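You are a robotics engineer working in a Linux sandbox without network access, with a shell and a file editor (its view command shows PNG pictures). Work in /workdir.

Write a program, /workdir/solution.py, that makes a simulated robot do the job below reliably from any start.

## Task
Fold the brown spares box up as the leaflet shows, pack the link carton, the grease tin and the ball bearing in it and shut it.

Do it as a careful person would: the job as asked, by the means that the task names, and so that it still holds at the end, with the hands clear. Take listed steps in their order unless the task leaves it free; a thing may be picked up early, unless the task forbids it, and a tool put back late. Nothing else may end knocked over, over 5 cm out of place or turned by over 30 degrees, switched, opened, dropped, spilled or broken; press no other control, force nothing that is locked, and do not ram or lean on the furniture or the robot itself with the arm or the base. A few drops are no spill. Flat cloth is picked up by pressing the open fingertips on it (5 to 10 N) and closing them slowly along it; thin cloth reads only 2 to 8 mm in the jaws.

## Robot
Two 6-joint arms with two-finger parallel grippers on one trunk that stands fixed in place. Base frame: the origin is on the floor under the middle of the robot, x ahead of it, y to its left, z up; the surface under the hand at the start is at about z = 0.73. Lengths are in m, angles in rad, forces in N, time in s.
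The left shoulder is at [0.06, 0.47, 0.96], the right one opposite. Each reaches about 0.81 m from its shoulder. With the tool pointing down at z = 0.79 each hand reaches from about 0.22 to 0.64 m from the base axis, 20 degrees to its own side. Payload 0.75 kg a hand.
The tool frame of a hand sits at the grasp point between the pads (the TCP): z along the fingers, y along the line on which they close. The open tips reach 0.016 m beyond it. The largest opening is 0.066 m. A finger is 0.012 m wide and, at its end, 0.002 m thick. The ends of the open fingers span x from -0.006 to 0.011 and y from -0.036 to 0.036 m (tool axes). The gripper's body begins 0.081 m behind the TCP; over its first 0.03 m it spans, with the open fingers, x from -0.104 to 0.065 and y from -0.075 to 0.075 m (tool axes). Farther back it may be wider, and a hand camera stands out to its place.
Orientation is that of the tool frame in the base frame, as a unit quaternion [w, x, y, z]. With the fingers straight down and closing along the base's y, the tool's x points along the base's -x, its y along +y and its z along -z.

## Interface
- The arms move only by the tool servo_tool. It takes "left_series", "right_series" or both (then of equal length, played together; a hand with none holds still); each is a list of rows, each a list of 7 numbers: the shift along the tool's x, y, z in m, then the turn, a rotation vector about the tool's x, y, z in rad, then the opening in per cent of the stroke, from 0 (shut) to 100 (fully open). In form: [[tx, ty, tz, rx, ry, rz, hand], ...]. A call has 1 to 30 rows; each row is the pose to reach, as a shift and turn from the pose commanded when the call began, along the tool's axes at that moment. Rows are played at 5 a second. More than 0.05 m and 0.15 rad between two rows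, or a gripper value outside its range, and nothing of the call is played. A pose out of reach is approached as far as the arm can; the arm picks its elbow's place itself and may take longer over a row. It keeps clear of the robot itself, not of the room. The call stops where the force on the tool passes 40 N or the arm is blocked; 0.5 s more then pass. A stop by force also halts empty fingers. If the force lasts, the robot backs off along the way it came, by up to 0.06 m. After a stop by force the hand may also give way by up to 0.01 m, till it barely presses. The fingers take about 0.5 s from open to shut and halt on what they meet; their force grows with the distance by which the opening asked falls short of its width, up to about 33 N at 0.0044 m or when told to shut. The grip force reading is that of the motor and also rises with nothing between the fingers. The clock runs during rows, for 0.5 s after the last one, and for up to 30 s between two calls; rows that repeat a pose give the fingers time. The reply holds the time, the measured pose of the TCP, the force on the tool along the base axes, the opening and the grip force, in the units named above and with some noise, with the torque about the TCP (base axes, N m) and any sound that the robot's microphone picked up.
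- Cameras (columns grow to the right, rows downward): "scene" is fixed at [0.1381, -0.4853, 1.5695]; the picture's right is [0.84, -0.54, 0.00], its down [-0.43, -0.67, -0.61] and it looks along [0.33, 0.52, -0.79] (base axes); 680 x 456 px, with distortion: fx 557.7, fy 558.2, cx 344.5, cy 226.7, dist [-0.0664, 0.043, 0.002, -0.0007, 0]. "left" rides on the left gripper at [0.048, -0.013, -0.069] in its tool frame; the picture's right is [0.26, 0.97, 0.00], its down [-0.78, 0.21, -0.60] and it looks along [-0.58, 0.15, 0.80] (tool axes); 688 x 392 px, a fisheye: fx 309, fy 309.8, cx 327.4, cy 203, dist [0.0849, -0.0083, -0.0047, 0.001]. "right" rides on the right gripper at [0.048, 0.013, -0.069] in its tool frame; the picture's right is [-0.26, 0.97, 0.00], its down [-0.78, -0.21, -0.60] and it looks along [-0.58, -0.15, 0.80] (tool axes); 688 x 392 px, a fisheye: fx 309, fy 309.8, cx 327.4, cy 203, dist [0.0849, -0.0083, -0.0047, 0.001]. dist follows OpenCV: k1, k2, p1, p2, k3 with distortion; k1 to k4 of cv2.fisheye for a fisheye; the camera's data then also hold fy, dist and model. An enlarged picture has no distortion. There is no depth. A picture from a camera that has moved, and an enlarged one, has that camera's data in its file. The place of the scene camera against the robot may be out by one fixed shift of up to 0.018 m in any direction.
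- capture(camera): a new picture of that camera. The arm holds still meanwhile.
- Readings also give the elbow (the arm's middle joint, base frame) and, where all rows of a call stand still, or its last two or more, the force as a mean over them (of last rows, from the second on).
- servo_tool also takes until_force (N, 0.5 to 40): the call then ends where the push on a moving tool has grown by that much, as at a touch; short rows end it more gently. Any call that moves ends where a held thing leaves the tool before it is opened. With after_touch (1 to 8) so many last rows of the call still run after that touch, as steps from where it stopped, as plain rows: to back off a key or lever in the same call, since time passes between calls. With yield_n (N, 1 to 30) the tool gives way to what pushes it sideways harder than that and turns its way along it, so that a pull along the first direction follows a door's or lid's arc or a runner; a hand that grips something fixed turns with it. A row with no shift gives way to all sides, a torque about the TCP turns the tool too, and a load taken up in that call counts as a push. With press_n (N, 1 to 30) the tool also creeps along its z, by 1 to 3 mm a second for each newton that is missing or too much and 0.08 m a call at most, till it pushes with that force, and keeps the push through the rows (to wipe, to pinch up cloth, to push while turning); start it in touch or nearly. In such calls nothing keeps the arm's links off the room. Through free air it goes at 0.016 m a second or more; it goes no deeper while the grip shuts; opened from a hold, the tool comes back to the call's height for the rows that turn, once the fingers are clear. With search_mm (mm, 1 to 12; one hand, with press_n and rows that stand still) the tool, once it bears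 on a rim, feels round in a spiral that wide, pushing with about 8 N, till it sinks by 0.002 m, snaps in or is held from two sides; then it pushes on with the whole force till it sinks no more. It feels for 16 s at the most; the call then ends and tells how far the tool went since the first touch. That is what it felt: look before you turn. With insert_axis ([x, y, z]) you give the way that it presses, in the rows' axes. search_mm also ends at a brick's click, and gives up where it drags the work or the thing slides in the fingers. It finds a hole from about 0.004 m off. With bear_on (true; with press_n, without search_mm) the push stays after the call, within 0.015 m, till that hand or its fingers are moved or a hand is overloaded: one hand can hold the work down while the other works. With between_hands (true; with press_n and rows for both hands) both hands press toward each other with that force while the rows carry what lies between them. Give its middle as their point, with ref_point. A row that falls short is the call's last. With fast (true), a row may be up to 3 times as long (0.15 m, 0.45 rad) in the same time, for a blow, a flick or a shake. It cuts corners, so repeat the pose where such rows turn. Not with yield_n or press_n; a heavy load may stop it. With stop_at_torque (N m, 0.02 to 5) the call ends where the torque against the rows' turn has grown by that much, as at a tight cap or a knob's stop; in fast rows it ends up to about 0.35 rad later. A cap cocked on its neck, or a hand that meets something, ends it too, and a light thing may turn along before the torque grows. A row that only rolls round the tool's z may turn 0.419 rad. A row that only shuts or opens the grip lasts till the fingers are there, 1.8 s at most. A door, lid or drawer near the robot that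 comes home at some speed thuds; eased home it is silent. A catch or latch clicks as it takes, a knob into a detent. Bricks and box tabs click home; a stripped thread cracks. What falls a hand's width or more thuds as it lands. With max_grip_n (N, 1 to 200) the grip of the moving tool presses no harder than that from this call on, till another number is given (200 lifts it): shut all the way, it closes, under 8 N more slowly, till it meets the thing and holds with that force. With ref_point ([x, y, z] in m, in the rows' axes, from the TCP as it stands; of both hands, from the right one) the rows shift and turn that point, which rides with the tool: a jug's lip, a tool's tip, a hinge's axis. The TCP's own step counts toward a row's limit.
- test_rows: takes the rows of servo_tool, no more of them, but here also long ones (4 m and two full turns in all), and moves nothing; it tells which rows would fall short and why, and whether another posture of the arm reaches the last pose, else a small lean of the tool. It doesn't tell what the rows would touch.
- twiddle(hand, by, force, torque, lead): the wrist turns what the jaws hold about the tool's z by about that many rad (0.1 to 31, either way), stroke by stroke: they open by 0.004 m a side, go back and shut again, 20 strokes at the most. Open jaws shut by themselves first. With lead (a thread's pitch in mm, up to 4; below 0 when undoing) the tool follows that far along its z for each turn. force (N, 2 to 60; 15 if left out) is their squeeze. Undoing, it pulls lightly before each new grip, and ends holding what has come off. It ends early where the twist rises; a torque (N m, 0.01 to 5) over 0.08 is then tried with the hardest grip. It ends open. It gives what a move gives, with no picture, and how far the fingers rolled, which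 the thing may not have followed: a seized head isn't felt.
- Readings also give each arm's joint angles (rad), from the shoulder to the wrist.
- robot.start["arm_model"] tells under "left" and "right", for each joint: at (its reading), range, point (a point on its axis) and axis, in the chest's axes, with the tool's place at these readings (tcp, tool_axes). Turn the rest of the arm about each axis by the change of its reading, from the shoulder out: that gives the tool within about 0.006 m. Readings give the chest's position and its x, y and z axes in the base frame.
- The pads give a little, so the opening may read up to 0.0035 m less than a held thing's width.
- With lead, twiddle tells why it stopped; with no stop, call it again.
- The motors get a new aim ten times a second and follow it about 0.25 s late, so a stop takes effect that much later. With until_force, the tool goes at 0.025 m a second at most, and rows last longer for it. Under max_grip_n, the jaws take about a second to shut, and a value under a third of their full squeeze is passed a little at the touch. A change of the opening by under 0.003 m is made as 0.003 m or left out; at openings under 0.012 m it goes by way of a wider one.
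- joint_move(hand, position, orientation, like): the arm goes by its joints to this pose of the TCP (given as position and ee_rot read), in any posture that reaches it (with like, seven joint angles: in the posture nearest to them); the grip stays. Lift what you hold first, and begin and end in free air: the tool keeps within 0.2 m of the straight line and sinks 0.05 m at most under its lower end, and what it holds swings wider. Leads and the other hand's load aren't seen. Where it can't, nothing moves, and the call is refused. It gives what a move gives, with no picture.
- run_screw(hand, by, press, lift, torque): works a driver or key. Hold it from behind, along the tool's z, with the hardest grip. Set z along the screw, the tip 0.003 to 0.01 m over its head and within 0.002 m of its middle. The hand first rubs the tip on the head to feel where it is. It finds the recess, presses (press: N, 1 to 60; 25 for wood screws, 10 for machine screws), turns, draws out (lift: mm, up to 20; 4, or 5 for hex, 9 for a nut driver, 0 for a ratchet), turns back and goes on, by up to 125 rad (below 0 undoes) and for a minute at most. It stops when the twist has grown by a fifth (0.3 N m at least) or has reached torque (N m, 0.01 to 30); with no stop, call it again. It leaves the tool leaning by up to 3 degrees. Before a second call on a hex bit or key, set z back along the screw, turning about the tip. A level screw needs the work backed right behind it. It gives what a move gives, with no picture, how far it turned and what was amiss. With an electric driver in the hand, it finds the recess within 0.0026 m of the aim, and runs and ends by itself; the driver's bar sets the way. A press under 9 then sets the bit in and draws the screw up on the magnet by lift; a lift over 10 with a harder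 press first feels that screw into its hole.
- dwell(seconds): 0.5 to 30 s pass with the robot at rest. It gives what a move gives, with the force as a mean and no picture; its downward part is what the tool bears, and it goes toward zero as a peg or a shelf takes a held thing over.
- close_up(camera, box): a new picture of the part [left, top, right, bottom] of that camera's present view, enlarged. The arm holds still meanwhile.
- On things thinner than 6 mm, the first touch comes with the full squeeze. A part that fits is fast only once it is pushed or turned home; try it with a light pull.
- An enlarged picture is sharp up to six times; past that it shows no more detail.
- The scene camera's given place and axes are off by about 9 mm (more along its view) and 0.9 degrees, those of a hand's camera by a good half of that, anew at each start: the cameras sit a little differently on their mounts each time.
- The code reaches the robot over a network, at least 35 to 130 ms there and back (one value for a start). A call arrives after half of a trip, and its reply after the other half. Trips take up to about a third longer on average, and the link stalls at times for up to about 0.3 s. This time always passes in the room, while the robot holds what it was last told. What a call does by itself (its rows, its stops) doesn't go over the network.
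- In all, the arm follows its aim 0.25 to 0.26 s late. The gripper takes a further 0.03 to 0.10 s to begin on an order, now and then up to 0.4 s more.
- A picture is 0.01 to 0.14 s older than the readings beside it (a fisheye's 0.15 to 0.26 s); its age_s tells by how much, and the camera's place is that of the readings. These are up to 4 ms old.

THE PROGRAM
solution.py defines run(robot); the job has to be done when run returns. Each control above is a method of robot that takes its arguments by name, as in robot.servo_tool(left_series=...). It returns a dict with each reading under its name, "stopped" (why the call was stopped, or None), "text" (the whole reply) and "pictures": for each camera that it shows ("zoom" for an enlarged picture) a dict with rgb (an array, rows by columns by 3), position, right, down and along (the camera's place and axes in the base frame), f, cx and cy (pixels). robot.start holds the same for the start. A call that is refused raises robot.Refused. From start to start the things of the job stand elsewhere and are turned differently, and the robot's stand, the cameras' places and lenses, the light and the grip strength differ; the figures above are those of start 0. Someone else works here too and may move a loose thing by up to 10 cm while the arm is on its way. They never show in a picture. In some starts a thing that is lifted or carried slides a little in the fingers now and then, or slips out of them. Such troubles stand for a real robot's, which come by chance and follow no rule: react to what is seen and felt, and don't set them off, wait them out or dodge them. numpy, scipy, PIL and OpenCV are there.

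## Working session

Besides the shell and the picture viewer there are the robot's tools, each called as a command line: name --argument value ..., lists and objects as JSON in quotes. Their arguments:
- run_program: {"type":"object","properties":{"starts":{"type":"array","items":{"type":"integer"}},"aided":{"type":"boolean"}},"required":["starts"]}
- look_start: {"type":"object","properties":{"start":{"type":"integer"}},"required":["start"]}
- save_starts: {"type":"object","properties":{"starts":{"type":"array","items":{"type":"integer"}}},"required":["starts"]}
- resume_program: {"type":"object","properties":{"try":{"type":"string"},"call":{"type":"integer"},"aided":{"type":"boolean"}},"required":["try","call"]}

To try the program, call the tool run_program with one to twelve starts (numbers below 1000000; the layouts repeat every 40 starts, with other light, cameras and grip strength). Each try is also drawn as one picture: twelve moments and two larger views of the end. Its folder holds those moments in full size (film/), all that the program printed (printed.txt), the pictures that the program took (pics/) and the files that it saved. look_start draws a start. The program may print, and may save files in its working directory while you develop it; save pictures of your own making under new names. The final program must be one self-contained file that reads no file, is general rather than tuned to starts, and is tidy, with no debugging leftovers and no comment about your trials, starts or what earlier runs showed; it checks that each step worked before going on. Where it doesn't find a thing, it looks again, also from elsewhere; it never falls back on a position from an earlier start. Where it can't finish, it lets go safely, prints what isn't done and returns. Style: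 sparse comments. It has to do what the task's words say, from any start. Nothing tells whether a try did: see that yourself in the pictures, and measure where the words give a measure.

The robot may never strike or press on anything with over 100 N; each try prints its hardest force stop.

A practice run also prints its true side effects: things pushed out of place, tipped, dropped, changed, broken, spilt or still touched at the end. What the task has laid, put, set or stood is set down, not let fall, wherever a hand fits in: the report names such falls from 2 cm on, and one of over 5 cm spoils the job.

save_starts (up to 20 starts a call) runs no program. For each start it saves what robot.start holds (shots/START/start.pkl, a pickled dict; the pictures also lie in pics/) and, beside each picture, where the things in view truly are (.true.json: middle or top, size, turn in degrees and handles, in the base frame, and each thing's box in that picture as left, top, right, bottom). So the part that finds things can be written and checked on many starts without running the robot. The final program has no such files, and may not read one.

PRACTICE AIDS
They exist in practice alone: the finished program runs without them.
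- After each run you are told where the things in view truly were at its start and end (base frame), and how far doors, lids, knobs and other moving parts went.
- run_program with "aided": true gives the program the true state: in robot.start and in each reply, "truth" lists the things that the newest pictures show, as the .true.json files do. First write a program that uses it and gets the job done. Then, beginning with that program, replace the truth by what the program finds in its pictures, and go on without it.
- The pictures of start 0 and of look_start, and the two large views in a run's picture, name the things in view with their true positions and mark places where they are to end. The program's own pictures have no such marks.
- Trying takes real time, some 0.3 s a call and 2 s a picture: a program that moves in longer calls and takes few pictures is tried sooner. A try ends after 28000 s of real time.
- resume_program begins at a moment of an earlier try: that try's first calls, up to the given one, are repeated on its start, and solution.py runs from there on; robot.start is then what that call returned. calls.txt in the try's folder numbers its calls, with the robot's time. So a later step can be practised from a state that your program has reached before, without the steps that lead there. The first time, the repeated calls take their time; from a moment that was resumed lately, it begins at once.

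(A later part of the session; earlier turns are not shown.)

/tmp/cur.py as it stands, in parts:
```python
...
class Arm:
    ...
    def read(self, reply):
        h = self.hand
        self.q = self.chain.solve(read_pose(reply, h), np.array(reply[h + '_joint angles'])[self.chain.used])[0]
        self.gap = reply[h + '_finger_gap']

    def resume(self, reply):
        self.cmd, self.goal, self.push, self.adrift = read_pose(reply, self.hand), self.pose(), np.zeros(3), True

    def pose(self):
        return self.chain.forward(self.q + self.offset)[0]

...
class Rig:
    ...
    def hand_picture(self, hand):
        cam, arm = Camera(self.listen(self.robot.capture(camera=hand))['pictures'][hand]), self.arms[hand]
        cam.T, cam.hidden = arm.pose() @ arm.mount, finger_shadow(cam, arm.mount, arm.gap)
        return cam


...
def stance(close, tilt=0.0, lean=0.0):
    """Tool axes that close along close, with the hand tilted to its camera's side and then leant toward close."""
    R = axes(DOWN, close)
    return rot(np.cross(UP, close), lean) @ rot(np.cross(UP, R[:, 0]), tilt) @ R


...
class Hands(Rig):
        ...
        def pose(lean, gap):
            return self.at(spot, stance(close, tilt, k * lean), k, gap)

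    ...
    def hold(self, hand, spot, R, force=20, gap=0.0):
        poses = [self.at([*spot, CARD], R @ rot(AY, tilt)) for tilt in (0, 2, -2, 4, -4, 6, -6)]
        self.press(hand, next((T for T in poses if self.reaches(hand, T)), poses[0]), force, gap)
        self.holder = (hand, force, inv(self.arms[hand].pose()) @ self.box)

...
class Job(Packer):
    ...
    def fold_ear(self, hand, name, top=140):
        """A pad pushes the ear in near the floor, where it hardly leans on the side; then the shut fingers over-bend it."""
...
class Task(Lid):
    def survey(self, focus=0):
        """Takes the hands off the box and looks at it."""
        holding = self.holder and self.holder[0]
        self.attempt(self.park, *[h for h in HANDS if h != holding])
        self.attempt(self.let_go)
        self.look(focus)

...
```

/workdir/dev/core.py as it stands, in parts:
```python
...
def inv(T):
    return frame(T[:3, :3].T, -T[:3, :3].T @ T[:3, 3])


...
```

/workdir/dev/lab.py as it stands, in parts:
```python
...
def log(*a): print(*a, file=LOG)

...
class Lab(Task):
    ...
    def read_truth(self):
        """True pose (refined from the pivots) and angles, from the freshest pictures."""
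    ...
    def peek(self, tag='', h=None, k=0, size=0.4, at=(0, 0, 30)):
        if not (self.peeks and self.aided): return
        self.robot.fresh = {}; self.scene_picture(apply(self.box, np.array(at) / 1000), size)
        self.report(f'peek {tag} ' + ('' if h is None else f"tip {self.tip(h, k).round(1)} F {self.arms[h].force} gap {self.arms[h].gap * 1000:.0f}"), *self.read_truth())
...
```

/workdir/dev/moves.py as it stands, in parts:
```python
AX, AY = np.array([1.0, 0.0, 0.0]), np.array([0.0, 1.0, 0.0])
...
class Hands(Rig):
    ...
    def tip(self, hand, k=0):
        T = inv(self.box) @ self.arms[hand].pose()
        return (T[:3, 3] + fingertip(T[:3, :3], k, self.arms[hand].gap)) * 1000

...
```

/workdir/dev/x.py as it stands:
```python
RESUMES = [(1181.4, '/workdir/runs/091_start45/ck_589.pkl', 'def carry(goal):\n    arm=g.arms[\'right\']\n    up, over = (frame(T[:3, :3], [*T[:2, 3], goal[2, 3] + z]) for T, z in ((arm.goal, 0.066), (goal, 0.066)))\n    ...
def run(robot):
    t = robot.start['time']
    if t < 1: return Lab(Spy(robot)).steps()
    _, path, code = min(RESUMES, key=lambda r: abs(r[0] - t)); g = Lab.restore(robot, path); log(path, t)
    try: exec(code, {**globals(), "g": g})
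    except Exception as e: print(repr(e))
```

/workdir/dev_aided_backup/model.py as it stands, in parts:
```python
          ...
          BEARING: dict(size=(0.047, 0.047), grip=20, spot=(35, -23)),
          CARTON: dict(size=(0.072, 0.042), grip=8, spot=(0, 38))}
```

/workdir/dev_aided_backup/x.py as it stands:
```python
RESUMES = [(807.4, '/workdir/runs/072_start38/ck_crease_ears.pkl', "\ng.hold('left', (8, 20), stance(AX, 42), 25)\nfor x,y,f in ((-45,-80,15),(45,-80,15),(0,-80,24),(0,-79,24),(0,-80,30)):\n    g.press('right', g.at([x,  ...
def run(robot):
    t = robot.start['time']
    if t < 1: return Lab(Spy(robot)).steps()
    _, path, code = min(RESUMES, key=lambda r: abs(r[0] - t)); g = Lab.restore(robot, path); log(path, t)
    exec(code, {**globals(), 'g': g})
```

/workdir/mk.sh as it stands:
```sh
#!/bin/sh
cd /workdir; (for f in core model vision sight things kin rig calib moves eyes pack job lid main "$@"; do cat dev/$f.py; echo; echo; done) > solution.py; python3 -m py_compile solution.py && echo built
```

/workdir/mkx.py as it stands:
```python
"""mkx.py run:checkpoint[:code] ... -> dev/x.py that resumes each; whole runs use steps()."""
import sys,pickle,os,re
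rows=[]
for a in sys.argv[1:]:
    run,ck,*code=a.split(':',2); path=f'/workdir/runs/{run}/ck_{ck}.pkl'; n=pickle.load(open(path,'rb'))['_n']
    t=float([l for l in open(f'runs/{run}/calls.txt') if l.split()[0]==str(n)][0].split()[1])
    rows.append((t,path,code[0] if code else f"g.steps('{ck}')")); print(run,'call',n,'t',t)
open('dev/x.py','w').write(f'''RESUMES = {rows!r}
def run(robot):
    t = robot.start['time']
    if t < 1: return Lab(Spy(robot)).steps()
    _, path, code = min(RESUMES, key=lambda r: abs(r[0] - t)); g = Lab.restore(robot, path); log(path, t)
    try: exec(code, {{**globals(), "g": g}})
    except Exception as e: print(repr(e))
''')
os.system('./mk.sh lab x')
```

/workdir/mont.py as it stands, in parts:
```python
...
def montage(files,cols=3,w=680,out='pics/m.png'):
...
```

```bash
cd /workdir; sed -i "s/CARTON: dict(size=(0.072, 0.042), grip=8,/CARTON: dict(size=(0.072, 0.042), grip=13,/" dev/model.py
cat > /tmp/e3.py <<'E'
for a in g.arms.values(): a.read(robot.start); a.resume(robot.start)
g.shown = {}
g.survey()
print(g.true_angles)
g.hold('left', (0, 28), stance(AX, 38), 18)
g.trace = 'r'
g.fold_ear('right', 'fear+')
g.survey()
print(g.true_angles)
E
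python3 mkx.py "091_start43:274:$(cat /tmp/e3.py)"
```

```text
built
091_start43 call 274 t 539.8
```

resume_program --try "090_start43" --call 314 --aided true

```text
start 43: the program ran to its end; ended at 680 s after 0 calls; force stops 1, the hardest at 40 N; side effects: none; picture: runs/094_start43/film.png
truly, at the start (base frame, m): brown spares box middle [0.411, 0.017, 0.731], turned -3.0 degrees; link carton middle [0.573, -0.264, 0.739], turned 94.0 degrees; brown spares box inside top [0.411, 0.019, 0.733], turned -3.0 degrees; grease tin middle [0.489, -0.272, 0.739], turned 1.0 degrees; ball bearing middle [0.364, -0.347, 0.739], turned 149.0 degrees; brown spares box left side middle [0.304, 0.023, 0.731], turned to -0.0 degrees (shut 90.0, open 0.0); brown spares box inner wall middle [0.402, -0.151, 0.731], turned to 0.0 degrees (shut 90.0, open 0.0); brown spares box left back ear middle [0.311, 0.134, 0.731], turned to 0.0 degrees (shut 90.0, open 0.0); brown spares box left front ear middle [0.298, -0.09, 0.731], turned to -0.0 degrees (shut 90.0, open 0.0); brown spares box wall top middle [0.403, -0.123, 0.731], turned to -0.0 degrees (shut 90.0, open 0.0); brown spares box back wall middle [0.417, 0.129, 0.731], turned to -0.0 degrees (shut 90.0, open 0.0); brown spares box front wall middle [0.405, -0.095, 0.731], turned to -0.0 degrees (shut 90.0, open 0.0); brown spares box right front ear middle [0.511, -0.101, 0.731], turned to -0.0 degrees (shut 90.0, open 0.0); wheel fork middle [0.404, -0.539, 0.751], turned -88.0 degrees; brown spares box left lid wing middle [0.327, 0.243, 0.731], turned to 0.0 degrees (shut 90.0, open 0.0); brown spares box right side middle [0.517, 0.011, 0.731], turned to -0.0 degrees (shut 90.0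, open 0.0)
truly, at the end (base frame, m): brown spares box middle [0.401, 0.096, 0.732], turned 2.0 degrees; link carton middle [0.529, -0.235, 0.739], turned 94.0 degrees; brown spares box inside top [0.401, 0.098, 0.733], turned 2.0 degrees; grease tin middle [0.413, -0.237, 0.739], turned 1.0 degrees; ball bearing middle [0.364, -0.347, 0.739], turned 149.0 degrees; wheel fork middle [0.274, -0.537, 0.751], turned -92.0 degrees; wheel fork middle [0.274, -0.611, 0.751], turned -87.0 degrees; polish bottle middle [0.4, 0.568, 0.77], turned -90.0 degrees; felt wheel middle [0.322, 0.604, 0.739], turned 90.0 degrees; compound bar middle [0.405, 0.639, 0.766], turned -98.0 degrees; wheel fork middle [0.404, -0.539, 0.751], turned -88.0 degrees; wheel fork middle [0.404, -0.609, 0.751], turned -93.0 degrees; felt wheel middle [0.322, 0.687, 0.739], turned 90.0 degrees; brown spares box lid flap middle [0.389, 0.416, 0.732], turned to 0.1 degrees (shut 90.0, open 0.0); compound bar middle [0.405, 0.707, 0.766], turned -84.0 degrees; brown spares box left lid wing middle [0.297, 0.314, 0.732], turned to 0.1 degrees (shut 90.0, open 0.0)
truly, parts that move: brown spares box left side turns from 90 (shut) to 0 (open) degrees: -0 at the start, -0 to 156.3 on the way, 81 at the end; brown spares box inner wall turns from 90 (shut) to 0 (open) degrees: 0 at the start, 0 to 32.7 on the way, 10.5 at the end; brown spares box left back ear turns from 90 (shut) to 0 (open) degrees: 0 at the start, -63.6 to 124.3 on the way, 63.3 at the end; brown spares box left front ear turns from 90 (shut) to 0 (open) degrees: -0 at the start, -63.6 to -0 on the way, -30.1 at the end; brown spares box wall top turns from 90 (shut) to 0 (open) degrees: -0 at the start, -0 to 14.5 on the way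, 1.4 at the end; brown spares box back wall turns from 90 (shut) to 0 (open) degrees: -0 at the start, -0.1 to 0.1 on the way, -0 at the end; brown spares box front wall turns from 90 (shut) to 0 (open) degrees: -0 at the start, -0.1 to 0.1 on the way, 0 at the end; brown spares box right front ear turns from 90 (shut) to 0 (open) degrees: -0 at the start, -73.5 to 0.2 on the way, -33.9 at the end
NameError("name 'robot' is not defined")
```

```bash
cd /workdir; cat > /tmp/e3.py <<'E'
for a in g.arms.values(): a.read(g.robot.start); a.resume(g.robot.start)
g.shown = {}
g.survey()
print(g.true_angles)
g.hold('left', (0, 28), stance(AX, 38), 18)
g.trace = 'r'
work = g.work
def slow(hand, rows, **k):
    if len(rows) < 10: return work(hand, rows, **k)
    for r in rows:
        work(hand, [r], step=0.012); g.peek('', hand, 1, 0.25, (40, -100, 10))
g.work = slow
g.fold_ear('right', 'fear+')
del g.work
g.survey()
E
python3 mkx.py "091_start43:274:$(cat /tmp/e3.py)"
```

```text
built
091_start43 call 274 t 539.8
```

resume_program --try "090_start43" --call 314 --aided true

```text
start 43: the program ran to its end; ended at 738 s after 51 calls; force stops 0; side effects: none; picture: runs/095_start43/film.png
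truly, at the start (base frame, m): brown spares box middle [0.411, 0.017, 0.731], turned -3.0 degrees; link carton middle [0.573, -0.264, 0.739], turned 94.0 degrees; brown spares box inside top [0.411, 0.019, 0.733], turned -3.0 degrees; grease tin middle [0.489, -0.272, 0.739], turned 1.0 degrees; ball bearing middle [0.364, -0.347, 0.739], turned 149.0 degrees; brown spares box left side middle [0.304, 0.023, 0.731], turned to -0.0 degrees (shut 90.0, open 0.0); brown spares box inner wall middle [0.402, -0.151, 0.731], turned to 0.0 degrees (shut 90.0, open 0.0); brown spares box left back ear middle [0.311, 0.134, 0.731], turned to 0.0 degrees (shut 90.0, open 0.0); brown spares box left front ear middle [0.298, -0.09, 0.731], turned to -0.0 degrees (shut 90.0, open 0.0); brown spares box wall top middle [0.403, -0.123, 0.731], turned to -0.0 degrees (shut 90.0, open 0.0); brown spares box back wall middle [0.417, 0.129, 0.731], turned to -0.0 degrees (shut 90.0, open 0.0); brown spares box front wall middle [0.405, -0.095, 0.731], turned to -0.0 degrees (shut 90.0, open 0.0); brown spares box right front ear middle [0.511, -0.101, 0.731], turned to -0.0 degrees (shut 90.0, open 0.0); wheel fork middle [0.404, -0.539, 0.751], turned -88.0 degrees; brown spares box left lid wing middle [0.327, 0.243, 0.731], turned to 0.0 degrees (shut 90.0, open 0.0); brown spares box right side middle [0.517, 0.011, 0.731], turned to -0.0 degrees (shut 90.0, open 0.0)
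truly, at the end (base frame, m): brown spares box middle [0.403, 0.095, 0.732], turned 2.0 degrees; link carton middle [0.529, -0.235, 0.739], turned 94.0 degrees; brown spares box inside top [0.403, 0.096, 0.733], turned 2.0 degrees; grease tin middle [0.413, -0.237, 0.739], turned 1.0 degrees; ball bearing middle [0.364, -0.347, 0.739], turned 149.0 degrees; wheel fork middle [0.274, -0.537, 0.751], turned -92.0 degrees; polish bottle middle [0.4, 0.568, 0.77], turned -90.0 degrees; wheel fork middle [0.274, -0.611, 0.751], turned -87.0 degrees; wheel fork middle [0.404, -0.539, 0.751], turned -88.0 degrees; wheel fork middle [0.404, -0.609, 0.751], turned -93.0 degrees; brown spares box lid flap middle [0.39, 0.415, 0.732], turned to 0.1 degrees (shut 90.0, open 0.0); brown spares box left lid wing middle [0.298, 0.312, 0.732], turned to 0.1 degrees (shut 90.0, open 0.0); brown spares box lid middle [0.394, 0.313, 0.731], turned to 0.0 degrees (shut 90.0, open 0.0); brown spares box right lid wing middle [0.491, 0.32, 0.732], turned to 0.1 degrees (shut 90.0, open 0.0); brown spares box left back ear middle [0.339, 0.188, 0.76], turned to 63.3 degrees (shut 90.0, open 0.0); brown spares box back wall middle [0.399, 0.206, 0.731], turned to -0.0 degrees (shut 90.0, open 0.0)
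truly, parts that move: brown spares box left side turns from 90 (shut) to 0 (open) degrees: -0 at the start, -0 to 81.1 on the way, 81.1 at the end; brown spares box inner wall turns from 90 (shut) to 0 (open) degrees: 0 at the start, 0 to 10.5 on the way, 10.5 at the end; brown spares box left back ear turns from 90 (shut) to 0 (open) degrees: 0 at the start, 0 to 63.3 on the way, 63.3 at the end; brown spares box left front ear turns from 90 (shut) to 0 (open) degrees: -0 at the start, -30.1 to -0 on the way, -30.1 at the end; brown spares box wall top turns from 90 (shut) to 0 (open) degrees: -0 at the start, -0 to 1.4 on the way, 1.4 at the end; brown spares box back wall turns from 90 (shut) to 0 (open) degrees: -0 at the start, -0 to -0 on the way, -0 at the end; brown spares box front wall turns from 90 (shut) to 0 (open) degrees: -0 at the start, -0 to -0 on the way, 0 at the end; brown spares box right front ear turns from 90 (shut) to 0 (open) degrees: -0 at the start, -33.9 to 135.7 on the way, 68.5 at the end
{'inner': 10.5, 'top': 1.4, 'front': -0.0, 'fear+': -38.1, 'fear-': -30.1, 'flap': 0.1, 'side-': 81.0, 'wing-': 0.1, 'back': -0.0, 'lid': 0.0, 'bear-': 63.3, 'bear+': 74.0, 'wing+': 0.1, 'side+': 82.5}
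```

```bash
cd /workdir; cut -c1-190 runs/095_start43/log.txt
```

```text
/workdir/runs/091_start43/ck_274.pkl 679.6
[285 692s]     fit 0.95
[285 692s]   look (0.410 0.093 2) WRONG bend:6/12 | bear+=74 bear-=63 fear+=-38 fear-=-30 inner=10 side+=82 side-=81 | off 1 -2 2.3
     290r 127.8,-113.1,8.8 / 99.0,-113.2,7.8 g28.9/0 F-5,-4,2 d0,0,-0 r-0.2,-0.0,-0.1
     291r 118.7,-114.2,8.6 / 89.8,-114.2,7.6 g28.9/0 F6,4,-3 d3,-1,-0 r0.0,0.2,0.0
[292 708s]   peek  tip [  90.8 -113.7    7.6] F [ 5.7  3.5 -2.7] gap 29 | fear+=-33 side+=85 | off 1 -1 0.8
     293r 104.6,-122.4,10.7 / 75.7,-122.5,9.6 g28.9/0 F6,4,-2 d2,0,1 r0.2,0.2,0.0
[294 709s]   peek  tip [  76.9 -122.     9.6] F [ 5.6  3.7 -1.8] gap 29 | fear+=-16 | off 2 -1 1.3
     295r 90.6,-125.3,11.3 / 61.7,-125.6,10.2 g28.9/0 F5,3,-2 d0,0,-0 r0.3,0.1,0.1
[296 710s]   peek  tip [  62.  -125.4   10.2] F [ 4.7  3.3 -1.7] gap 29 | fear+=-0 | off 2 -1 1.3
     297r 77.2,-123.6,11.7 / 48.3,-124.2,10.8 g28.9/0 F4,3,-3 d-1,1,-1 r-0.2,0.0,-0.1
[298 711s]   peek  tip [  48.5 -124.3   10.8] F [ 4.3  2.8 -3.2] gap 29 | fear+=18 | off 2 -1 1.4
     299r 63.5,-118.5,13.0 / 34.6,-119.1,11.9 g28.9/1 F4,3,-3 d-4,4,-1 r-0.2,0.2,-0.3
[300 712s]   peek  tip [  34.6 -119.1   11.9] F [ 4.4  2.9 -3.3] gap 29 | fear+=39 | off 2 -1 1.4
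     301r 54.9,-112.3,15.5 / 26.1,-113.1,13.8 g28.9/0 F4,3,-2 d-3,4,-1 r-0.3,-0.0,-0.5
[302 713s]   peek  tip [  25.5 -113.3   13.8] F [ 4.3  2.9 -2.1] gap 29 | fear+=54 | off 2 -1 1.2
     303r 48.0,-103.9,19.3 / 19.3,-104.5,15.5 g28.9/0 F4,2,-3 d-3,4,-0 r-0.5,-0.1,-0.4
[304 714s]   peek  tip [  19.2 -104.6   15.5] F [ 4.5  2.2 -2.9] gap 29 | fear+=68 | off 2 -1 1.2
     305r 43.7,-94.1,22.4 / 15.5,-94.8,16.3 g28.9/0 F4,3,-3 d-3,3,-1 r-0.5,-0.0,-0.3
[306 715s]   peek  tip [ 15.2 -94.9  16.3] F [ 4.1  2.7 -2.9] gap 29 | fear+=82 | off 1 -1 1.0
     307r 53.9,-85.1,30.3 / 32.0,-85.3,24.0 g22.8/0 F-4,-3,2 d-3,2,1 r0.0,-0.2,0.0
[308 716s]   peek  tip [ 31.6 -85.6  24. ] F [-3.9 -3.   2. ] gap 23 | fear+=94 | off 2 -1 0.7
     309r 46.6,-75.1,28.0 / 41.1,-75.1,26.4 g5.8/0 F-2,-4,3 d-2,1,1 r0.3,-0.2,-0.2
[310 718s]   peek  tip [ 41.8 -74.8  26.4] F [-2.4 -3.9  2.6] gap 6 | fear+=108 | off 2 -1 1.1
     311r 49.7,-65.4,26.3 / 49.7,-65.4,26.3 g0.0/21 F-4,-4,2 d-0,-1,1 r-0.1,-0.1,0.1
[312 719s]   peek  tip [ 49.7 -65.5  26.3] F [-3.6 -3.8  1.6] gap 0 | fear+=120 | off 2 -1 1.1
     313r 57.6,-57.4,26.0 / 57.6,-57.4,26.0 g0.0/22 F-4,-4,2 d1,-2,1 r0.3,0.0,0.1
[314 720s]   peek  tip [ 57.8 -57.2  26. ] F [-3.6 -4.2  2.2] gap 0 | fear+=136 | off 2 -1 1.3
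[315 720s]   peek top tip [ 57.8 -57.2  26. ] F [-3.6 -4.2  2.2] gap 0 |  | off 2 -1 1.3
     316r 46.7,-89.8,23.7 / 46.7,-89.8,23.7 g0.0/22 F3,4,-3 d2,-1,-2 r-0.0,0.1,0.2
     317r 47.9,-110.7,25.2 / 47.9,-110.7,25.2 g0.0/22 F4,3,-3 d4,-2,-1 r0.2,0.2,0.3
     319r -159.4,-642.7,253.7 / -157.9,-576.7,253.6 g66.0/0 F-2,1,-1 d-1,-1,-0 r0.0,0.1,-0.1
     322r -70.5,-167.4,201.9 / -126.4,-132.5,205.7 g66.0/0 F-3,-3,-1 d2,-0,-1 r0.1,0.1,-0.1
     325r -158.2,-643.2,253.4 / -156.8,-577.2,253.4 g66.0/0 F-2,0,-2 d0,-1,-1 r0.0,-0.1,-0.2
[325 738s]     fit 0.94
[325 738s]   look (0.412 0.091 2) WRONG bend:6/12 | fear+=69 | off 2 -1 0.9
```

```bash
cd /workdir; cat > /tmp/e3.py <<'E'
for a in g.arms.values(): a.read(g.robot.start); a.resume(g.robot.start)
g.shown = {}
g.peek('a', 'right', 1, 0.2, (-50, -100, 10))
g.box = g.read_truth()[0]
g.peek('b', 'right', 1, 0.2, (-50, -100, 10))
g.peek('b', 'right', -1, 0.35, (0, -50, 10))
g.peek('b', 'left', 0, 0.35, (0, -50, 10))
g.hand_picture('right'); g.hand_picture('left')
E
python3 mkx.py "091_start43:274:$(cat /tmp/e3.py)"
```

```text
built
091_start43 call 274 t 539.8
```

resume_program --try "090_start43" --call 321 --aided true

```text
start 43: the program ran to its end; ended at 700 s after 6 calls; force stops 0; side effects: spares box is still touched; picture: runs/096_start43/film.png
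truly, at the start (base frame, m): brown spares box middle [0.411, 0.017, 0.731], turned -3.0 degrees; link carton middle [0.573, -0.264, 0.739], turned 94.0 degrees; brown spares box inside top [0.411, 0.019, 0.733], turned -3.0 degrees; grease tin middle [0.489, -0.272, 0.739], turned 1.0 degrees; ball bearing middle [0.364, -0.347, 0.739], turned 149.0 degrees; brown spares box left side middle [0.304, 0.023, 0.731], turned to -0.0 degrees (shut 90.0, open 0.0); brown spares box inner wall middle [0.402, -0.151, 0.731], turned to 0.0 degrees (shut 90.0, open 0.0); brown spares box left back ear middle [0.311, 0.134, 0.731], turned to 0.0 degrees (shut 90.0, open 0.0); brown spares box left front ear middle [0.298, -0.09, 0.731], turned to -0.0 degrees (shut 90.0, open 0.0); brown spares box wall top middle [0.403, -0.123, 0.731], turned to -0.0 degrees (shut 90.0, open 0.0); brown spares box back wall middle [0.417, 0.129, 0.731], turned to -0.0 degrees (shut 90.0, open 0.0); brown spares box front wall middle [0.405, -0.095, 0.731], turned to -0.0 degrees (shut 90.0, open 0.0); brown spares box right front ear middle [0.511, -0.101, 0.731], turned to -0.0 degrees (shut 90.0, open 0.0); wheel fork middle [0.404, -0.539, 0.751], turned -88.0 degrees; brown spares box left lid wing middle [0.327, 0.243, 0.731], turned to 0.0 degrees (shut 90.0, open 0.0); brown spares box right side middle [0.517, 0.011, 0.731], turned to -0.0 degrees (shut 90.0, open 0.0)
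truly, at the end (base frame, m): brown spares box middle [0.404, 0.094, 0.731], turned 2.0 degrees; link carton middle [0.529, -0.235, 0.739], turned 94.0 degrees; brown spares box inside top [0.404, 0.096, 0.733], turned 2.0 degrees; grease tin middle [0.413, -0.237, 0.739], turned 1.0 degrees; ball bearing middle [0.364, -0.347, 0.739], turned 149.0 degrees; brown spares box left side middle [0.323, 0.091, 0.757], turned to 91.7 degrees (shut 90.0, open 0.0); brown spares box back wall middle [0.399, 0.206, 0.731], turned to 0.0 degrees (shut 90.0, open 0.0); brown spares box right back ear middle [0.458, 0.187, 0.759], turned to 74.0 degrees (shut 90.0, open 0.0); brown spares box left back ear middle [0.344, 0.188, 0.756], turned to 63.3 degrees (shut 90.0, open 0.0); brown spares box left front ear middle [0.333, -0.021, 0.756], turned to 10.7 degrees (shut 90.0, open 0.0); brown spares box right side middle [0.488, 0.098, 0.757], turned to 83.5 degrees (shut 90.0, open 0.0); brown spares box front wall middle [0.408, -0.017, 0.732], turned to 0.0 degrees (shut 90.0, open 0.0); brown spares box wall top middle [0.409, -0.046, 0.732], turned to 1.4 degrees (shut 90.0, open 0.0); brown spares box inner wall middle [0.41, -0.073, 0.737], turned to 10.5 degrees (shut 90.0, open 0.0); brown spares box right front ear middle [0.508, -0.009, 0.755], turned to -33.9 degrees (shut 90.0, open 0.0); brown spares box lid middle [0.395, 0.312, 0.731], turned to -0.0 degrees (shut 90.0, open 0.0)
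truly, parts that move: brown spares box left side turns from 90 (shut) to 0 (open) degrees: -0 at the start, -0 to 91.7 on the way, 91.7 at the end; brown spares box inner wall turns from 90 (shut) to 0 (open) degrees: 0 at the start, 0 to 10.5 on the way, 10.5 at the end; brown spares box left back ear turns from 90 (shut) to 0 (open) degrees: 0 at the start, 0 to 63.3 on the way, 63.3 at the end; brown spares box left front ear turns from 90 (shut) to 0 (open) degrees: -0 at the start, -30.1 to 10.7 on the way, 10.7 at the end; brown spares box wall top turns from 90 (shut) to 0 (open) degrees: -0 at the start, -0 to 1.4 on the way, 1.4 at the end; brown spares box back wall turns from 90 (shut) to 0 (open) degrees: -0 at the start, -0 to -0 on the way, 0 at the end; brown spares box front wall turns from 90 (shut) to 0 (open) degrees: -0 at the start, -0 to -0 on the way, 0 at the end; brown spares box right front ear turns from 90 (shut) to 0 (open) degrees: -0 at the start, -33.9 to -0 on the way, -33.9 at the end
```

```bash
cd /workdir; cut -c1-190 runs/096_start43/log.txt; python3 - <<'E'
import glob
from mont import montage
fs=sorted(glob.glob('runs/096_start43/v0*.png')); print(fs)
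montage(fs[-5:-3]+fs[-2:],2,688)
E
```

```text
/workdir/runs/091_start43/ck_274.pkl 699.1
[275 699s]   peek a tip [-51.1 -41.2  61.5] F [-1.9 -3.5  2.1] gap 0 | bear+=74 bear-=63 fear+=-34 fear-=11 inner=10 side+=84 side-=92 | off 3 -4 2.3
[276 699s]   peek b tip [-55.1 -34.9  61.5] F [-1.9 -3.5  2.1] gap 0 |  | off 0 0 -0.0
[277 699s]   peek b tip [-55.1 -34.9  61.5] F [-1.9 -3.5  2.1] gap 0 |  | off 0 0 -0.0
[278 699s]   peek b tip [ 1.  28.7  3.7] F [-0.5  0.2 15.8] gap 0 |  | off 0 0 -0.0
['runs/096_start43/v0275_zoom.png', 'runs/096_start43/v0276_zoom.png', 'runs/096_start43/v0277_zoom.png', 'runs/096_start43/v0278_zoom.png', 'runs/096_start43/v0279_right.png', 'runs/096_start43/v0280_left.png']
```

View /workdir/pics/m.png

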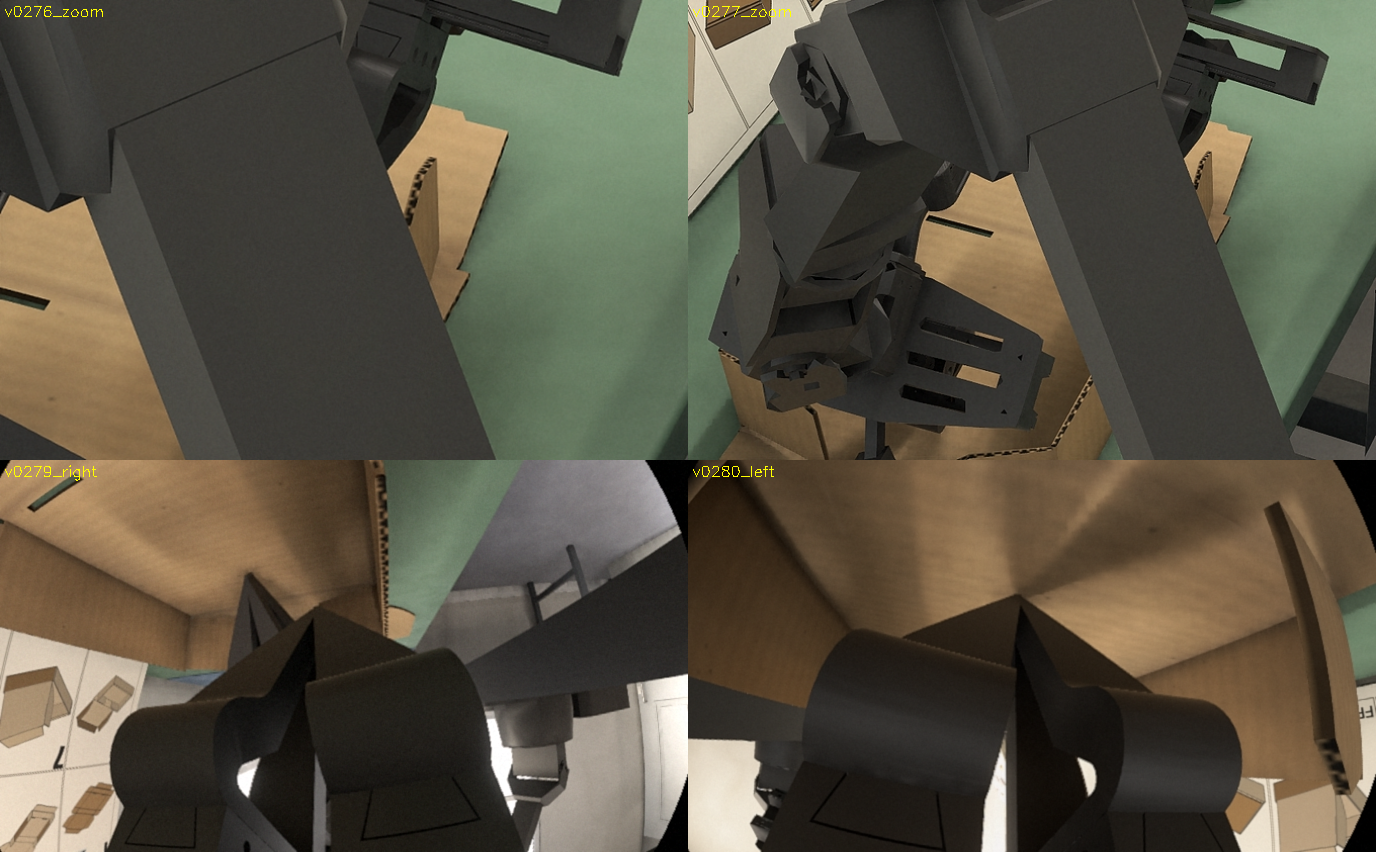

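```bash
cd /workdir
cat > /tmp/e3.py <<'E'
for a in g.arms.values(): a.read(g.robot.start); a.resume(g.robot.start)
g.shown = {}
g.survey()
g.hold('left', (0, 28), stance(AX, 38), 18)
g.trace = 'r'
g.fold_ear('right', 'fear-')
g.fold_ear('right', 'fear+')
g.trace = ''
g.survey()
E
python3 mkx.py "091_start43:274:$(cat /tmp/e3.py)"
```

```text
built
091_start43 call 274 t 539.8
```

resume_program --try "090_start43" --call 314 --aided true

```text
start 43: the program ran to its end; ended at 741 s after 35 calls; force stops 0; side effects: none; picture: runs/097_start43/film.png
truly, at the start (base frame, m): brown spares box middle [0.411, 0.017, 0.731], turned -3.0 degrees; link carton middle [0.573, -0.264, 0.739], turned 94.0 degrees; brown spares box inside top [0.411, 0.019, 0.733], turned -3.0 degrees; grease tin middle [0.489, -0.272, 0.739], turned 1.0 degrees; ball bearing middle [0.364, -0.347, 0.739], turned 149.0 degrees; brown spares box left side middle [0.304, 0.023, 0.731], turned to -0.0 degrees (shut 90.0, open 0.0); brown spares box inner wall middle [0.402, -0.151, 0.731], turned to 0.0 degrees (shut 90.0, open 0.0); brown spares box left back ear middle [0.311, 0.134, 0.731], turned to 0.0 degrees (shut 90.0, open 0.0); brown spares box left front ear middle [0.298, -0.09, 0.731], turned to -0.0 degrees (shut 90.0, open 0.0); brown spares box wall top middle [0.403, -0.123, 0.731], turned to -0.0 degrees (shut 90.0, open 0.0); brown spares box back wall middle [0.417, 0.129, 0.731], turned to -0.0 degrees (shut 90.0, open 0.0); brown spares box front wall middle [0.405, -0.095, 0.731], turned to -0.0 degrees (shut 90.0, open 0.0); brown spares box right front ear middle [0.511, -0.101, 0.731], turned to -0.0 degrees (shut 90.0, open 0.0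); wheel fork middle [0.404, -0.539, 0.751], turned -88.0 degrees; brown spares box left lid wing middle [0.327, 0.243, 0.731], turned to 0.0 degrees (shut 90.0, open 0.0); brown spares box right side middle [0.517, 0.011, 0.731], turned to -0.0 degrees (shut 90.0, open 0.0)
truly, at the end (base frame, m): brown spares box middle [0.401, 0.097, 0.732], turned 1.0 degrees; link carton middle [0.529, -0.235, 0.739], turned 94.0 degrees; brown spares box inside top [0.401, 0.099, 0.733], turned 1.0 degrees; grease tin middle [0.413, -0.237, 0.739], turned 1.0 degrees; ball bearing middle [0.364, -0.347, 0.739], turned 149.0 degrees; wheel fork middle [0.274, -0.537, 0.751], turned -92.0 degrees; wheel fork middle [0.274, -0.611, 0.751], turned -87.0 degrees; polish bottle middle [0.4, 0.568, 0.77], turned -90.0 degrees; wheel fork middle [0.404, -0.539, 0.751], turned -88.0 degrees; wheel fork middle [0.404, -0.609, 0.751], turned -93.0 degrees; brown spares box lid flap middle [0.392, 0.417, 0.732], turned to 0.1 degrees (shut 90.0, open 0.0); brown spares box left lid wing middle [0.298, 0.316, 0.732], turned to 0.1 degrees (shut 90.0, open 0.0); brown spares box lid middle [0.395, 0.315, 0.731], turned to 0.0 degrees (shut 90.0, open 0.0); brown spares box right lid wing middle [0.491, 0.321, 0.732], turned to 0.1 degrees (shut 90.0, open 0.0); brown spares box left back ear middle [0.334, 0.191, 0.762], turned to 63.3 degrees (shut 90.0, open 0.0); brown spares box back wall middle [0.398, 0.209, 0.731], turned to -0.0 degrees (shut 90.0, open 0.0)
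truly, parts that move: brown spares box left side turns from 90 (shut) to 0 (open) degrees: -0 at the start, -0 to 81 on the way, 73.8 at the end; brown spares box inner wall turns from 90 (shut) to 0 (open) degrees: 0 at the start, 0 to 10.5 on the way, 10.5 at the end; brown spares box left back ear turns from 90 (shut) to 0 (open) degrees: 0 at the start, 0 to 63.3 on the way, 63.3 at the end; brown spares box left front ear turns from 90 (shut) to 0 (open) degrees: -0 at the start, -30.1 to 136.1 on the way, 70.1 at the end; brown spares box wall top turns from 90 (shut) to 0 (open) degrees: -0 at the start, -0 to 1.4 on the way, 1.4 at the end; brown spares box back wall turns from 90 (shut) to 0 (open) degrees: -0 at the start, -0 to -0 on the way, -0 at the end; brown spares box front wall turns from 90 (shut) to 0 (open) degrees: -0 at the start, -0 to -0 on the way, 0 at the end; brown spares box right front ear turns from 90 (shut) to 0 (open) degrees: -0 at the start, -33.9 to 137 on the way, 70.1 at the end
```

```bash
cd /workdir; cut -c1-190 runs/097_start43/log.txt
```

```text
/workdir/runs/091_start43/ck_274.pkl 679.6
[285 692s]     fit 0.96
[285 692s]   look (0.410 0.093 2) WRONG bend:6/12 | bear+=74 bear-=63 fear+=-38 fear-=-30 inner=10 side+=82 side-=81 | off 1 -2 2.3
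     292r -96.5,-116.2,9.5 / -126.8,-116.4,8.4 g30.3/0 F-1,-2,2 d-1,-0,0 r-0.2,0.3,-0.3
     293r -60.2,-54.1,26.2 / -60.2,-54.1,26.2 g0.0/22 F-2,-4,1 d-4,2,0 r-0.3,-0.1,-0.3
[294 713s]   peek top tip [-58.5 -55.   26.2] F [-2.2 -3.8  1.3] gap 0 | fear+=-34 fear-=136 side-=73 | off -1 0 -0.3
     295r -45.0,-87.4,27.2 / -45.0,-87.4,27.2 g0.0/21 F2,4,-2 d1,1,-1 r-0.0,0.2,-0.3
     296r -44.1,-108.5,26.3 / -44.1,-108.5,26.3 g0.0/21 F3,2,-2 d2,0,-1 r0.1,-0.1,-0.0
     297r 127.5,-115.7,7.1 / 97.0,-115.6,6.1 g30.6/0 F-5,-4,2 d-1,-2,-2 r0.1,0.1,0.2
     298r 56.7,-56.6,24.4 / 56.7,-56.6,24.4 g0.0/21 F-4,-4,2 d2,-1,-0 r0.2,-0.2,0.2
[299 724s]   peek top tip [ 56.1 -57.3  24.4] F [-3.9 -3.5  1.8] gap 0 | fear+=137 fear-=70 | off -1 0 -0.3
     300r 48.0,-89.8,24.7 / 48.0,-89.8,24.7 g0.0/21 F3,4,-3 d4,-1,-1 r0.3,0.2,0.0
     301r 47.3,-109.2,25.5 / 47.3,-109.2,25.5 g0.0/20 F4,3,-3 d2,-1,-1 r0.2,0.0,-0.1
[309 741s]     fit 0.96
[309 741s]   look (0.408 0.094 1) WRONG bend:6/12 | fear+=70 | off -1 1 0.1
```

```bash
cd /workdir; cat > /tmp/e3.py <<'E'
for a in g.arms.values(): a.read(g.robot.start); a.resume(g.robot.start)
g.shown = {}
g.peek('a', 'right', 1, 0.45, (0, 0, 10))
g.box = g.read_truth()[0]
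log(g.tip('right', -1), g.tip('right', 1), g.tip('left'), (inv(g.box) @ g.arms['right'].pose()).round(3))
g.hand_picture('right'); g.hand_picture('left')
E
python3 mkx.py "091_start43:274:$(cat /tmp/e3.py)"
```

```text
built
091_start43 call 274 t 539.8
```

resume_program --try "090_start43" --call 320 --aided true

```text
start 43: the program ran to its end; ended at 695 s after 3 calls; force stops 0; side effects: spares box is still touched; picture: runs/098_start43/film.png
truly, at the start (base frame, m): brown spares box middle [0.411, 0.017, 0.731], turned -3.0 degrees; link carton middle [0.573, -0.264, 0.739], turned 94.0 degrees; brown spares box inside top [0.411, 0.019, 0.733], turned -3.0 degrees; grease tin middle [0.489, -0.272, 0.739], turned 1.0 degrees; ball bearing middle [0.364, -0.347, 0.739], turned 149.0 degrees; brown spares box left side middle [0.304, 0.023, 0.731], turned to -0.0 degrees (shut 90.0, open 0.0); brown spares box inner wall middle [0.402, -0.151, 0.731], turned to 0.0 degrees (shut 90.0, open 0.0); brown spares box left back ear middle [0.311, 0.134, 0.731], turned to 0.0 degrees (shut 90.0, open 0.0); brown spares box left front ear middle [0.298, -0.09, 0.731], turned to -0.0 degrees (shut 90.0, open 0.0); brown spares box wall top middle [0.403, -0.123, 0.731], turned to -0.0 degrees (shut 90.0, open 0.0); brown spares box back wall middle [0.417, 0.129, 0.731], turned to -0.0 degrees (shut 90.0, open 0.0); brown spares box front wall middle [0.405, -0.095, 0.731], turned to -0.0 degrees (shut 90.0, open 0.0); brown spares box right front ear middle [0.511, -0.101, 0.731], turned to -0.0 degrees (shut 90.0, open 0.0); wheel fork middle [0.404, -0.539, 0.751], turned -88.0 degrees; brown spares box left lid wing middle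 [0.327, 0.243, 0.731], turned to 0.0 degrees (shut 90.0, open 0.0); brown spares box right side middle [0.517, 0.011, 0.731], turned to -0.0 degrees (shut 90.0, open 0.0)
truly, at the end (base frame, m): brown spares box middle [0.404, 0.094, 0.731], turned 2.0 degrees; link carton middle [0.529, -0.235, 0.739], turned 94.0 degrees; brown spares box inside top [0.404, 0.096, 0.733], turned 2.0 degrees; grease tin middle [0.413, -0.237, 0.739], turned 1.0 degrees; ball bearing middle [0.364, -0.347, 0.739], turned 149.0 degrees; brown spares box left front ear middle [0.308, -0.018, 0.754], turned to -30.1 degrees (shut 90.0, open 0.0); brown spares box back wall middle [0.399, 0.206, 0.731], turned to 0.0 degrees (shut 90.0, open 0.0); brown spares box right back ear middle [0.458, 0.187, 0.759], turned to 74.0 degrees (shut 90.0, open 0.0); brown spares box left back ear middle [0.339, 0.188, 0.76], turned to 63.3 degrees (shut 90.0, open 0.0); brown spares box right side middle [0.488, 0.098, 0.757], turned to 83.5 degrees (shut 90.0, open 0.0); brown spares box left side middle [0.318, 0.091, 0.756], turned to 81.0 degrees (shut 90.0, open 0.0); brown spares box front wall middle [0.408, -0.018, 0.732], turned to 0.0 degrees (shut 90.0, open 0.0); brown spares box wall top middle [0.409, -0.046, 0.732], turned to 1.4 degrees (shut 90.0, open 0.0); brown spares box inner wall middle [0.41, -0.073, 0.737], turned to 10.5 degrees (shut 90.0, open 0.0); brown spares box right front ear middle [0.508, -0.009, 0.755], turned to -33.9 degrees (shut 90.0, open 0.0); brown spares box lid middle [0.395, 0.312, 0.731], turned to -0.0 degrees (shut 90.0, open 0.0)
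truly, parts that move: brown spares box left side turns from 90 (shut) to 0 (open) degrees: -0 at the start, -0 to 81 on the way, 81 at the end; brown spares box inner wall turns from 90 (shut) to 0 (open) degrees: 0 at the start, 0 to 10.5 on the way, 10.5 at the end; brown spares box left back ear turns from 90 (shut) to 0 (open) degrees: 0 at the start, 0 to 63.3 on the way, 63.3 at the end; brown spares box left front ear turns from 90 (shut) to 0 (open) degrees: -0 at the start, -30.1 to -0 on the way, -30.1 at the end; brown spares box wall top turns from 90 (shut) to 0 (open) degrees: -0 at the start, -0 to 1.4 on the way, 1.4 at the end; brown spares box back wall turns from 90 (shut) to 0 (open) degrees: -0 at the start, -0 to -0 on the way, 0 at the end; brown spares box front wall turns from 90 (shut) to 0 (open) degrees: -0 at the start, -0 to -0 on the way, 0 at the end; brown spares box right front ear turns from 90 (shut) to 0 (open) degrees: -0 at the start, -33.9 to -0 on the way, -33.9 at the end
```

```bash
cd /workdir; cut -c1-190 runs/098_start43/log.txt; cat dev/calib.py
```

```text
/workdir/runs/091_start43/ck_274.pkl 694.7
[275 695s]   peek a tip [-112.2 -106.1   36.5] F [-1.4 -2.5  2.8] gap 30 | bear+=74 bear-=63 fear+=-34 fear-=-30 inner=10 side+=84 side-=81 | off 3 -4 2.3
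[-88.65791174 -97.71041541  38.90349227] [-118.86223077  -97.2841982    36.53548666] [ 1.10688355 28.8057286   3.83827464] [[ 0.044 -0.997  0.066 -0.105]
 [-0.725  0.014  0.689 -0.106]
 [-0.688 -0.078 -0.722  0.055]
 [ 0.     0.     0.     1.   ]]
PARK = {h: frame(axes(DOWN, [0, 1, 0]), [0.27, 0.52 * k, 1.0]) for h, k in zip(HANDS, (1, -1))}


def yaw_of(T):
    return np.degrees(np.arctan2(T[1, 0], T[0, 0]))


def watch_pose(arm, target, offset):
    """The pose that shows the hand camera a point from this offset, in the part of the picture above the fingers."""
    offset = np.asarray(offset, float)
    aim = arm.mount[:3, :3] @ [0, -0.27, 0.96]
    R = axes(-offset, np.cross(DOWN, offset)) @ axes(aim, AY).T
    return frame(R, target + offset - R @ arm.mount[:3, 3])


def view_poses(arm, box, count):
    """Reachable poses in free air that show the hand camera much of the blank, with the wrist's angles well spread."""
    rng = np.random.default_rng(0)
    cam = arm.lens
    hidden = finger_shadow(cam, arm.mount, STROKE).astype(np.float32)
    outline = apply(box, np.column_stack([EDGES[1] / 1000, np.zeros(len(EDGES[1]))]))
    body = [[x, y, z] for x in (-0.105, 0.065) for y in (-0.075, 0.075) for z in (-0.08, -0.13)] + [[0, 0, -0.24]]
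    found = []
    for _ in range(4000):
        roll = rng.uniform(-1.6, 1.6)
        R = axes([rng.uniform(-0.5, 0.8), rng.uniform(-0.9, 0.9), -1], [np.sin(roll), np.cos(roll), 0])
        T = frame(R, [rng.uniform(0.25, 0.5), box[1, 3] + rng.uniform(-0.22, 0.3), rng.uniform(0.82, 0.92)])
        P = apply(T, body)
        if (P[:, 0].min() < 0.2 and P[:, 2].min() < 0.88) or P[:, 0].max() > 0.55:
            continue
        if np.linalg.norm(apply(T, [0, 0, -0.2]) - arm.chain.shoulder) > 0.58:
            continue
        uv = cam.pixels(apply(inv(T @ arm.mount), outline))
        if np.sum(in_picture(cam, uv, 25) & (sample(hidden, uv[None])[0] < 0.5)) < 140:
            continue
        q, miss = arm.chain.solve(T, arm.q)
        if miss < 1e-3 and q[4] > 0.55 and abs(q[3]) < 1.0 and abs(q[5]) < 2.3:
            found.append((T, q))
            if len(found) == 50:
                break
    if len(found) < count:
        raise Trouble(f'the {arm.hand} hand finds no good views of the blank')
    Q = np.array([q for _, q in found]) * [2, 1.5, 1, 1.2, 1, 0.6]
    chosen = [int(np.argmin(np.linalg.norm(Q - Q.mean(0), axis=1)))]
    while len(chosen) < count:
        chosen.append(int(np.argmax(np.linalg.norm(Q[:, None] - Q[chosen], axis=2).min(1))))
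    return [found[i][0] for i in chosen[:1] + sorted(chosen[1:], key=lambda i: Q[i, 5])]


def solve_calibration(rig, views, mounts, box):
    """Joint offsets, camera mounts and the blank's place that explain all views of it."""
    views = [v for v in views if v['points'] >= 60]
    if not views:
        return box

    def unpack(x):
        parts = {h: (x[3 + 12 * i:9 + 12 * i], mounts[h] @ nudge(x[9 + 12 * i:15 + 12 * i])) for i, h in enumerate(HANDS)}
        return box @ planar(x[0], x[1], np.degrees(x[2]), 0), parts

    def residual(x):
        B, parts = unpack(x)
        out = []
        for v in views:
            offset, mount = parts[v['hand']]
            D = inv(v['T']) @ inv(rig.arms[v['hand']].chain.forward(v['q'] + offset)[0] @ mount) @ B
            out.append(v['weight'] @ np.r_[D[:3, 3], cv2.Rodrigues(D[:3, :3])[0][:, 0]])
        return np.concatenate(out)

    prior = np.r_[0.03, 0.03, 0.05, ([0.025, 0.02, 0.02, 0.05, 0.05, 0.05] + [0.001] * 3 + [0.005] * 3) * 2]
    x = np.zeros(27)
    for scale in (12, 4, 2):
        x, _ = gauss_newton(residual, x, prior, scale, 2)
    B, parts = unpack(x)
    for h, (offset, mount) in parts.items():
        rig.arms[h].offset, rig.arms[h].mount = offset, mount
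    for v, r in zip(views, residual(x).reshape(-1, 6)):
        v['miss'] = np.linalg.norm(r)
    return B


def fit_view(rig, view, box, search):
    arm, cam = rig.arms[view['hand']], view['cam']
    cam.T = arm.chain.forward(view['q'] + arm.offset)[0] @ arm.mount
    hidden = finger_shadow(cam, arm.mount, STROKE)
    if search:
        place, _ = search_blank(cam, box[:2, 3], 0.07, yaw_of(box) + np.arange(-8, 9, 2))
        T, cov, n = fit_flat(cam, inv(cam.T) @ planar(*place), hidden)
    else:
        T, cov, n = fit_flat(cam, inv(cam.T) @ box, hidden, (5, 3, 2))
    if n >= view.get('points', 0) * 0.9:
        view.update(T=T, points=n, miss=np.inf)
        if n:
            view['weight'] = np.linalg.cholesky(np.linalg.inv(2 * cov + np.diag([3e-4] * 3 + [1e-3] * 3) ** 2)).T


def spot_blank(rig):
    """The flat blank's rough place, from the scene camera or else from a hand's."""
    for hand in (None, *HANDS):
        if hand:
            offset = [-0.1, 0.2 if hand == 'left' else -0.2, 0.3]
            rig.move(hand, watch_pose(rig.arms[hand], np.array([0.42, 0.16, TABLE]), offset), hold=1)
            cam = rig.hand_picture(hand)
            rig.move(hand, PARK[hand])
        else:
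            cam = Camera(rig.robot.capture(camera='scene')['pictures']['scene'])
        place, score = search_blank(cam, (0.42, 0.1), 0.25, range(-50, 51, 2))
        if score > 0.3:
            return planar(*place)
    raise Trouble('the blank is not in view')


def calibrate(rig):
    """Finds the blank and learns from it where the hands and their cameras truly are."""
    rig.play({h: [(PARK[h], STROKE, None)] for h in HANDS}, step=0.035)
    for h in HANDS:
        rig.anchor(h)
    for _ in range(3):
        box, views, mounts = spot_blank(rig), [], dict(MOUNT)
        for h, arm in rig.arms.items():
            fits = []
            for T in view_poses(arm, box, 8):
                rig.move(h, T, step=0.035, turn=0.12, hold=1)
                view = dict(hand=h, cam=rig.hand_picture(h), q=arm.q)
                if not fits or max(f[1] for f in fits) < 0.97:
                    fits.append(fit_mount(view['cam'], h, arm.gap))
                    arm.mount = mounts[h] = max(fits, key=lambda f: f[1])[0]
                fit_view(rig, view, box, True)
                views.append(view)
            rig.move(h, PARK[h], step=0.035, turn=0.12)
        for _ in range(2):
            box = solve_calibration(rig, views, mounts, box)
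            for view in views:
                fit_view(rig, view, box, False)
        box = solve_calibration(rig, views, mounts, box)
        rig.views = [(v['hand'][0], v['points'], round(v['miss'], 1)) for v in views]  # dev
        agreed = all(sum(v['miss'] < 8 for v in views if v['hand'] == h) >= 6 for h in HANDS)
        for arm in rig.arms.values():
            arm.offset = arm.offset * agreed
            arm.goal = arm.pose()
        if agreed:
            return box
    raise Trouble('the views of the blank do not agree')
```

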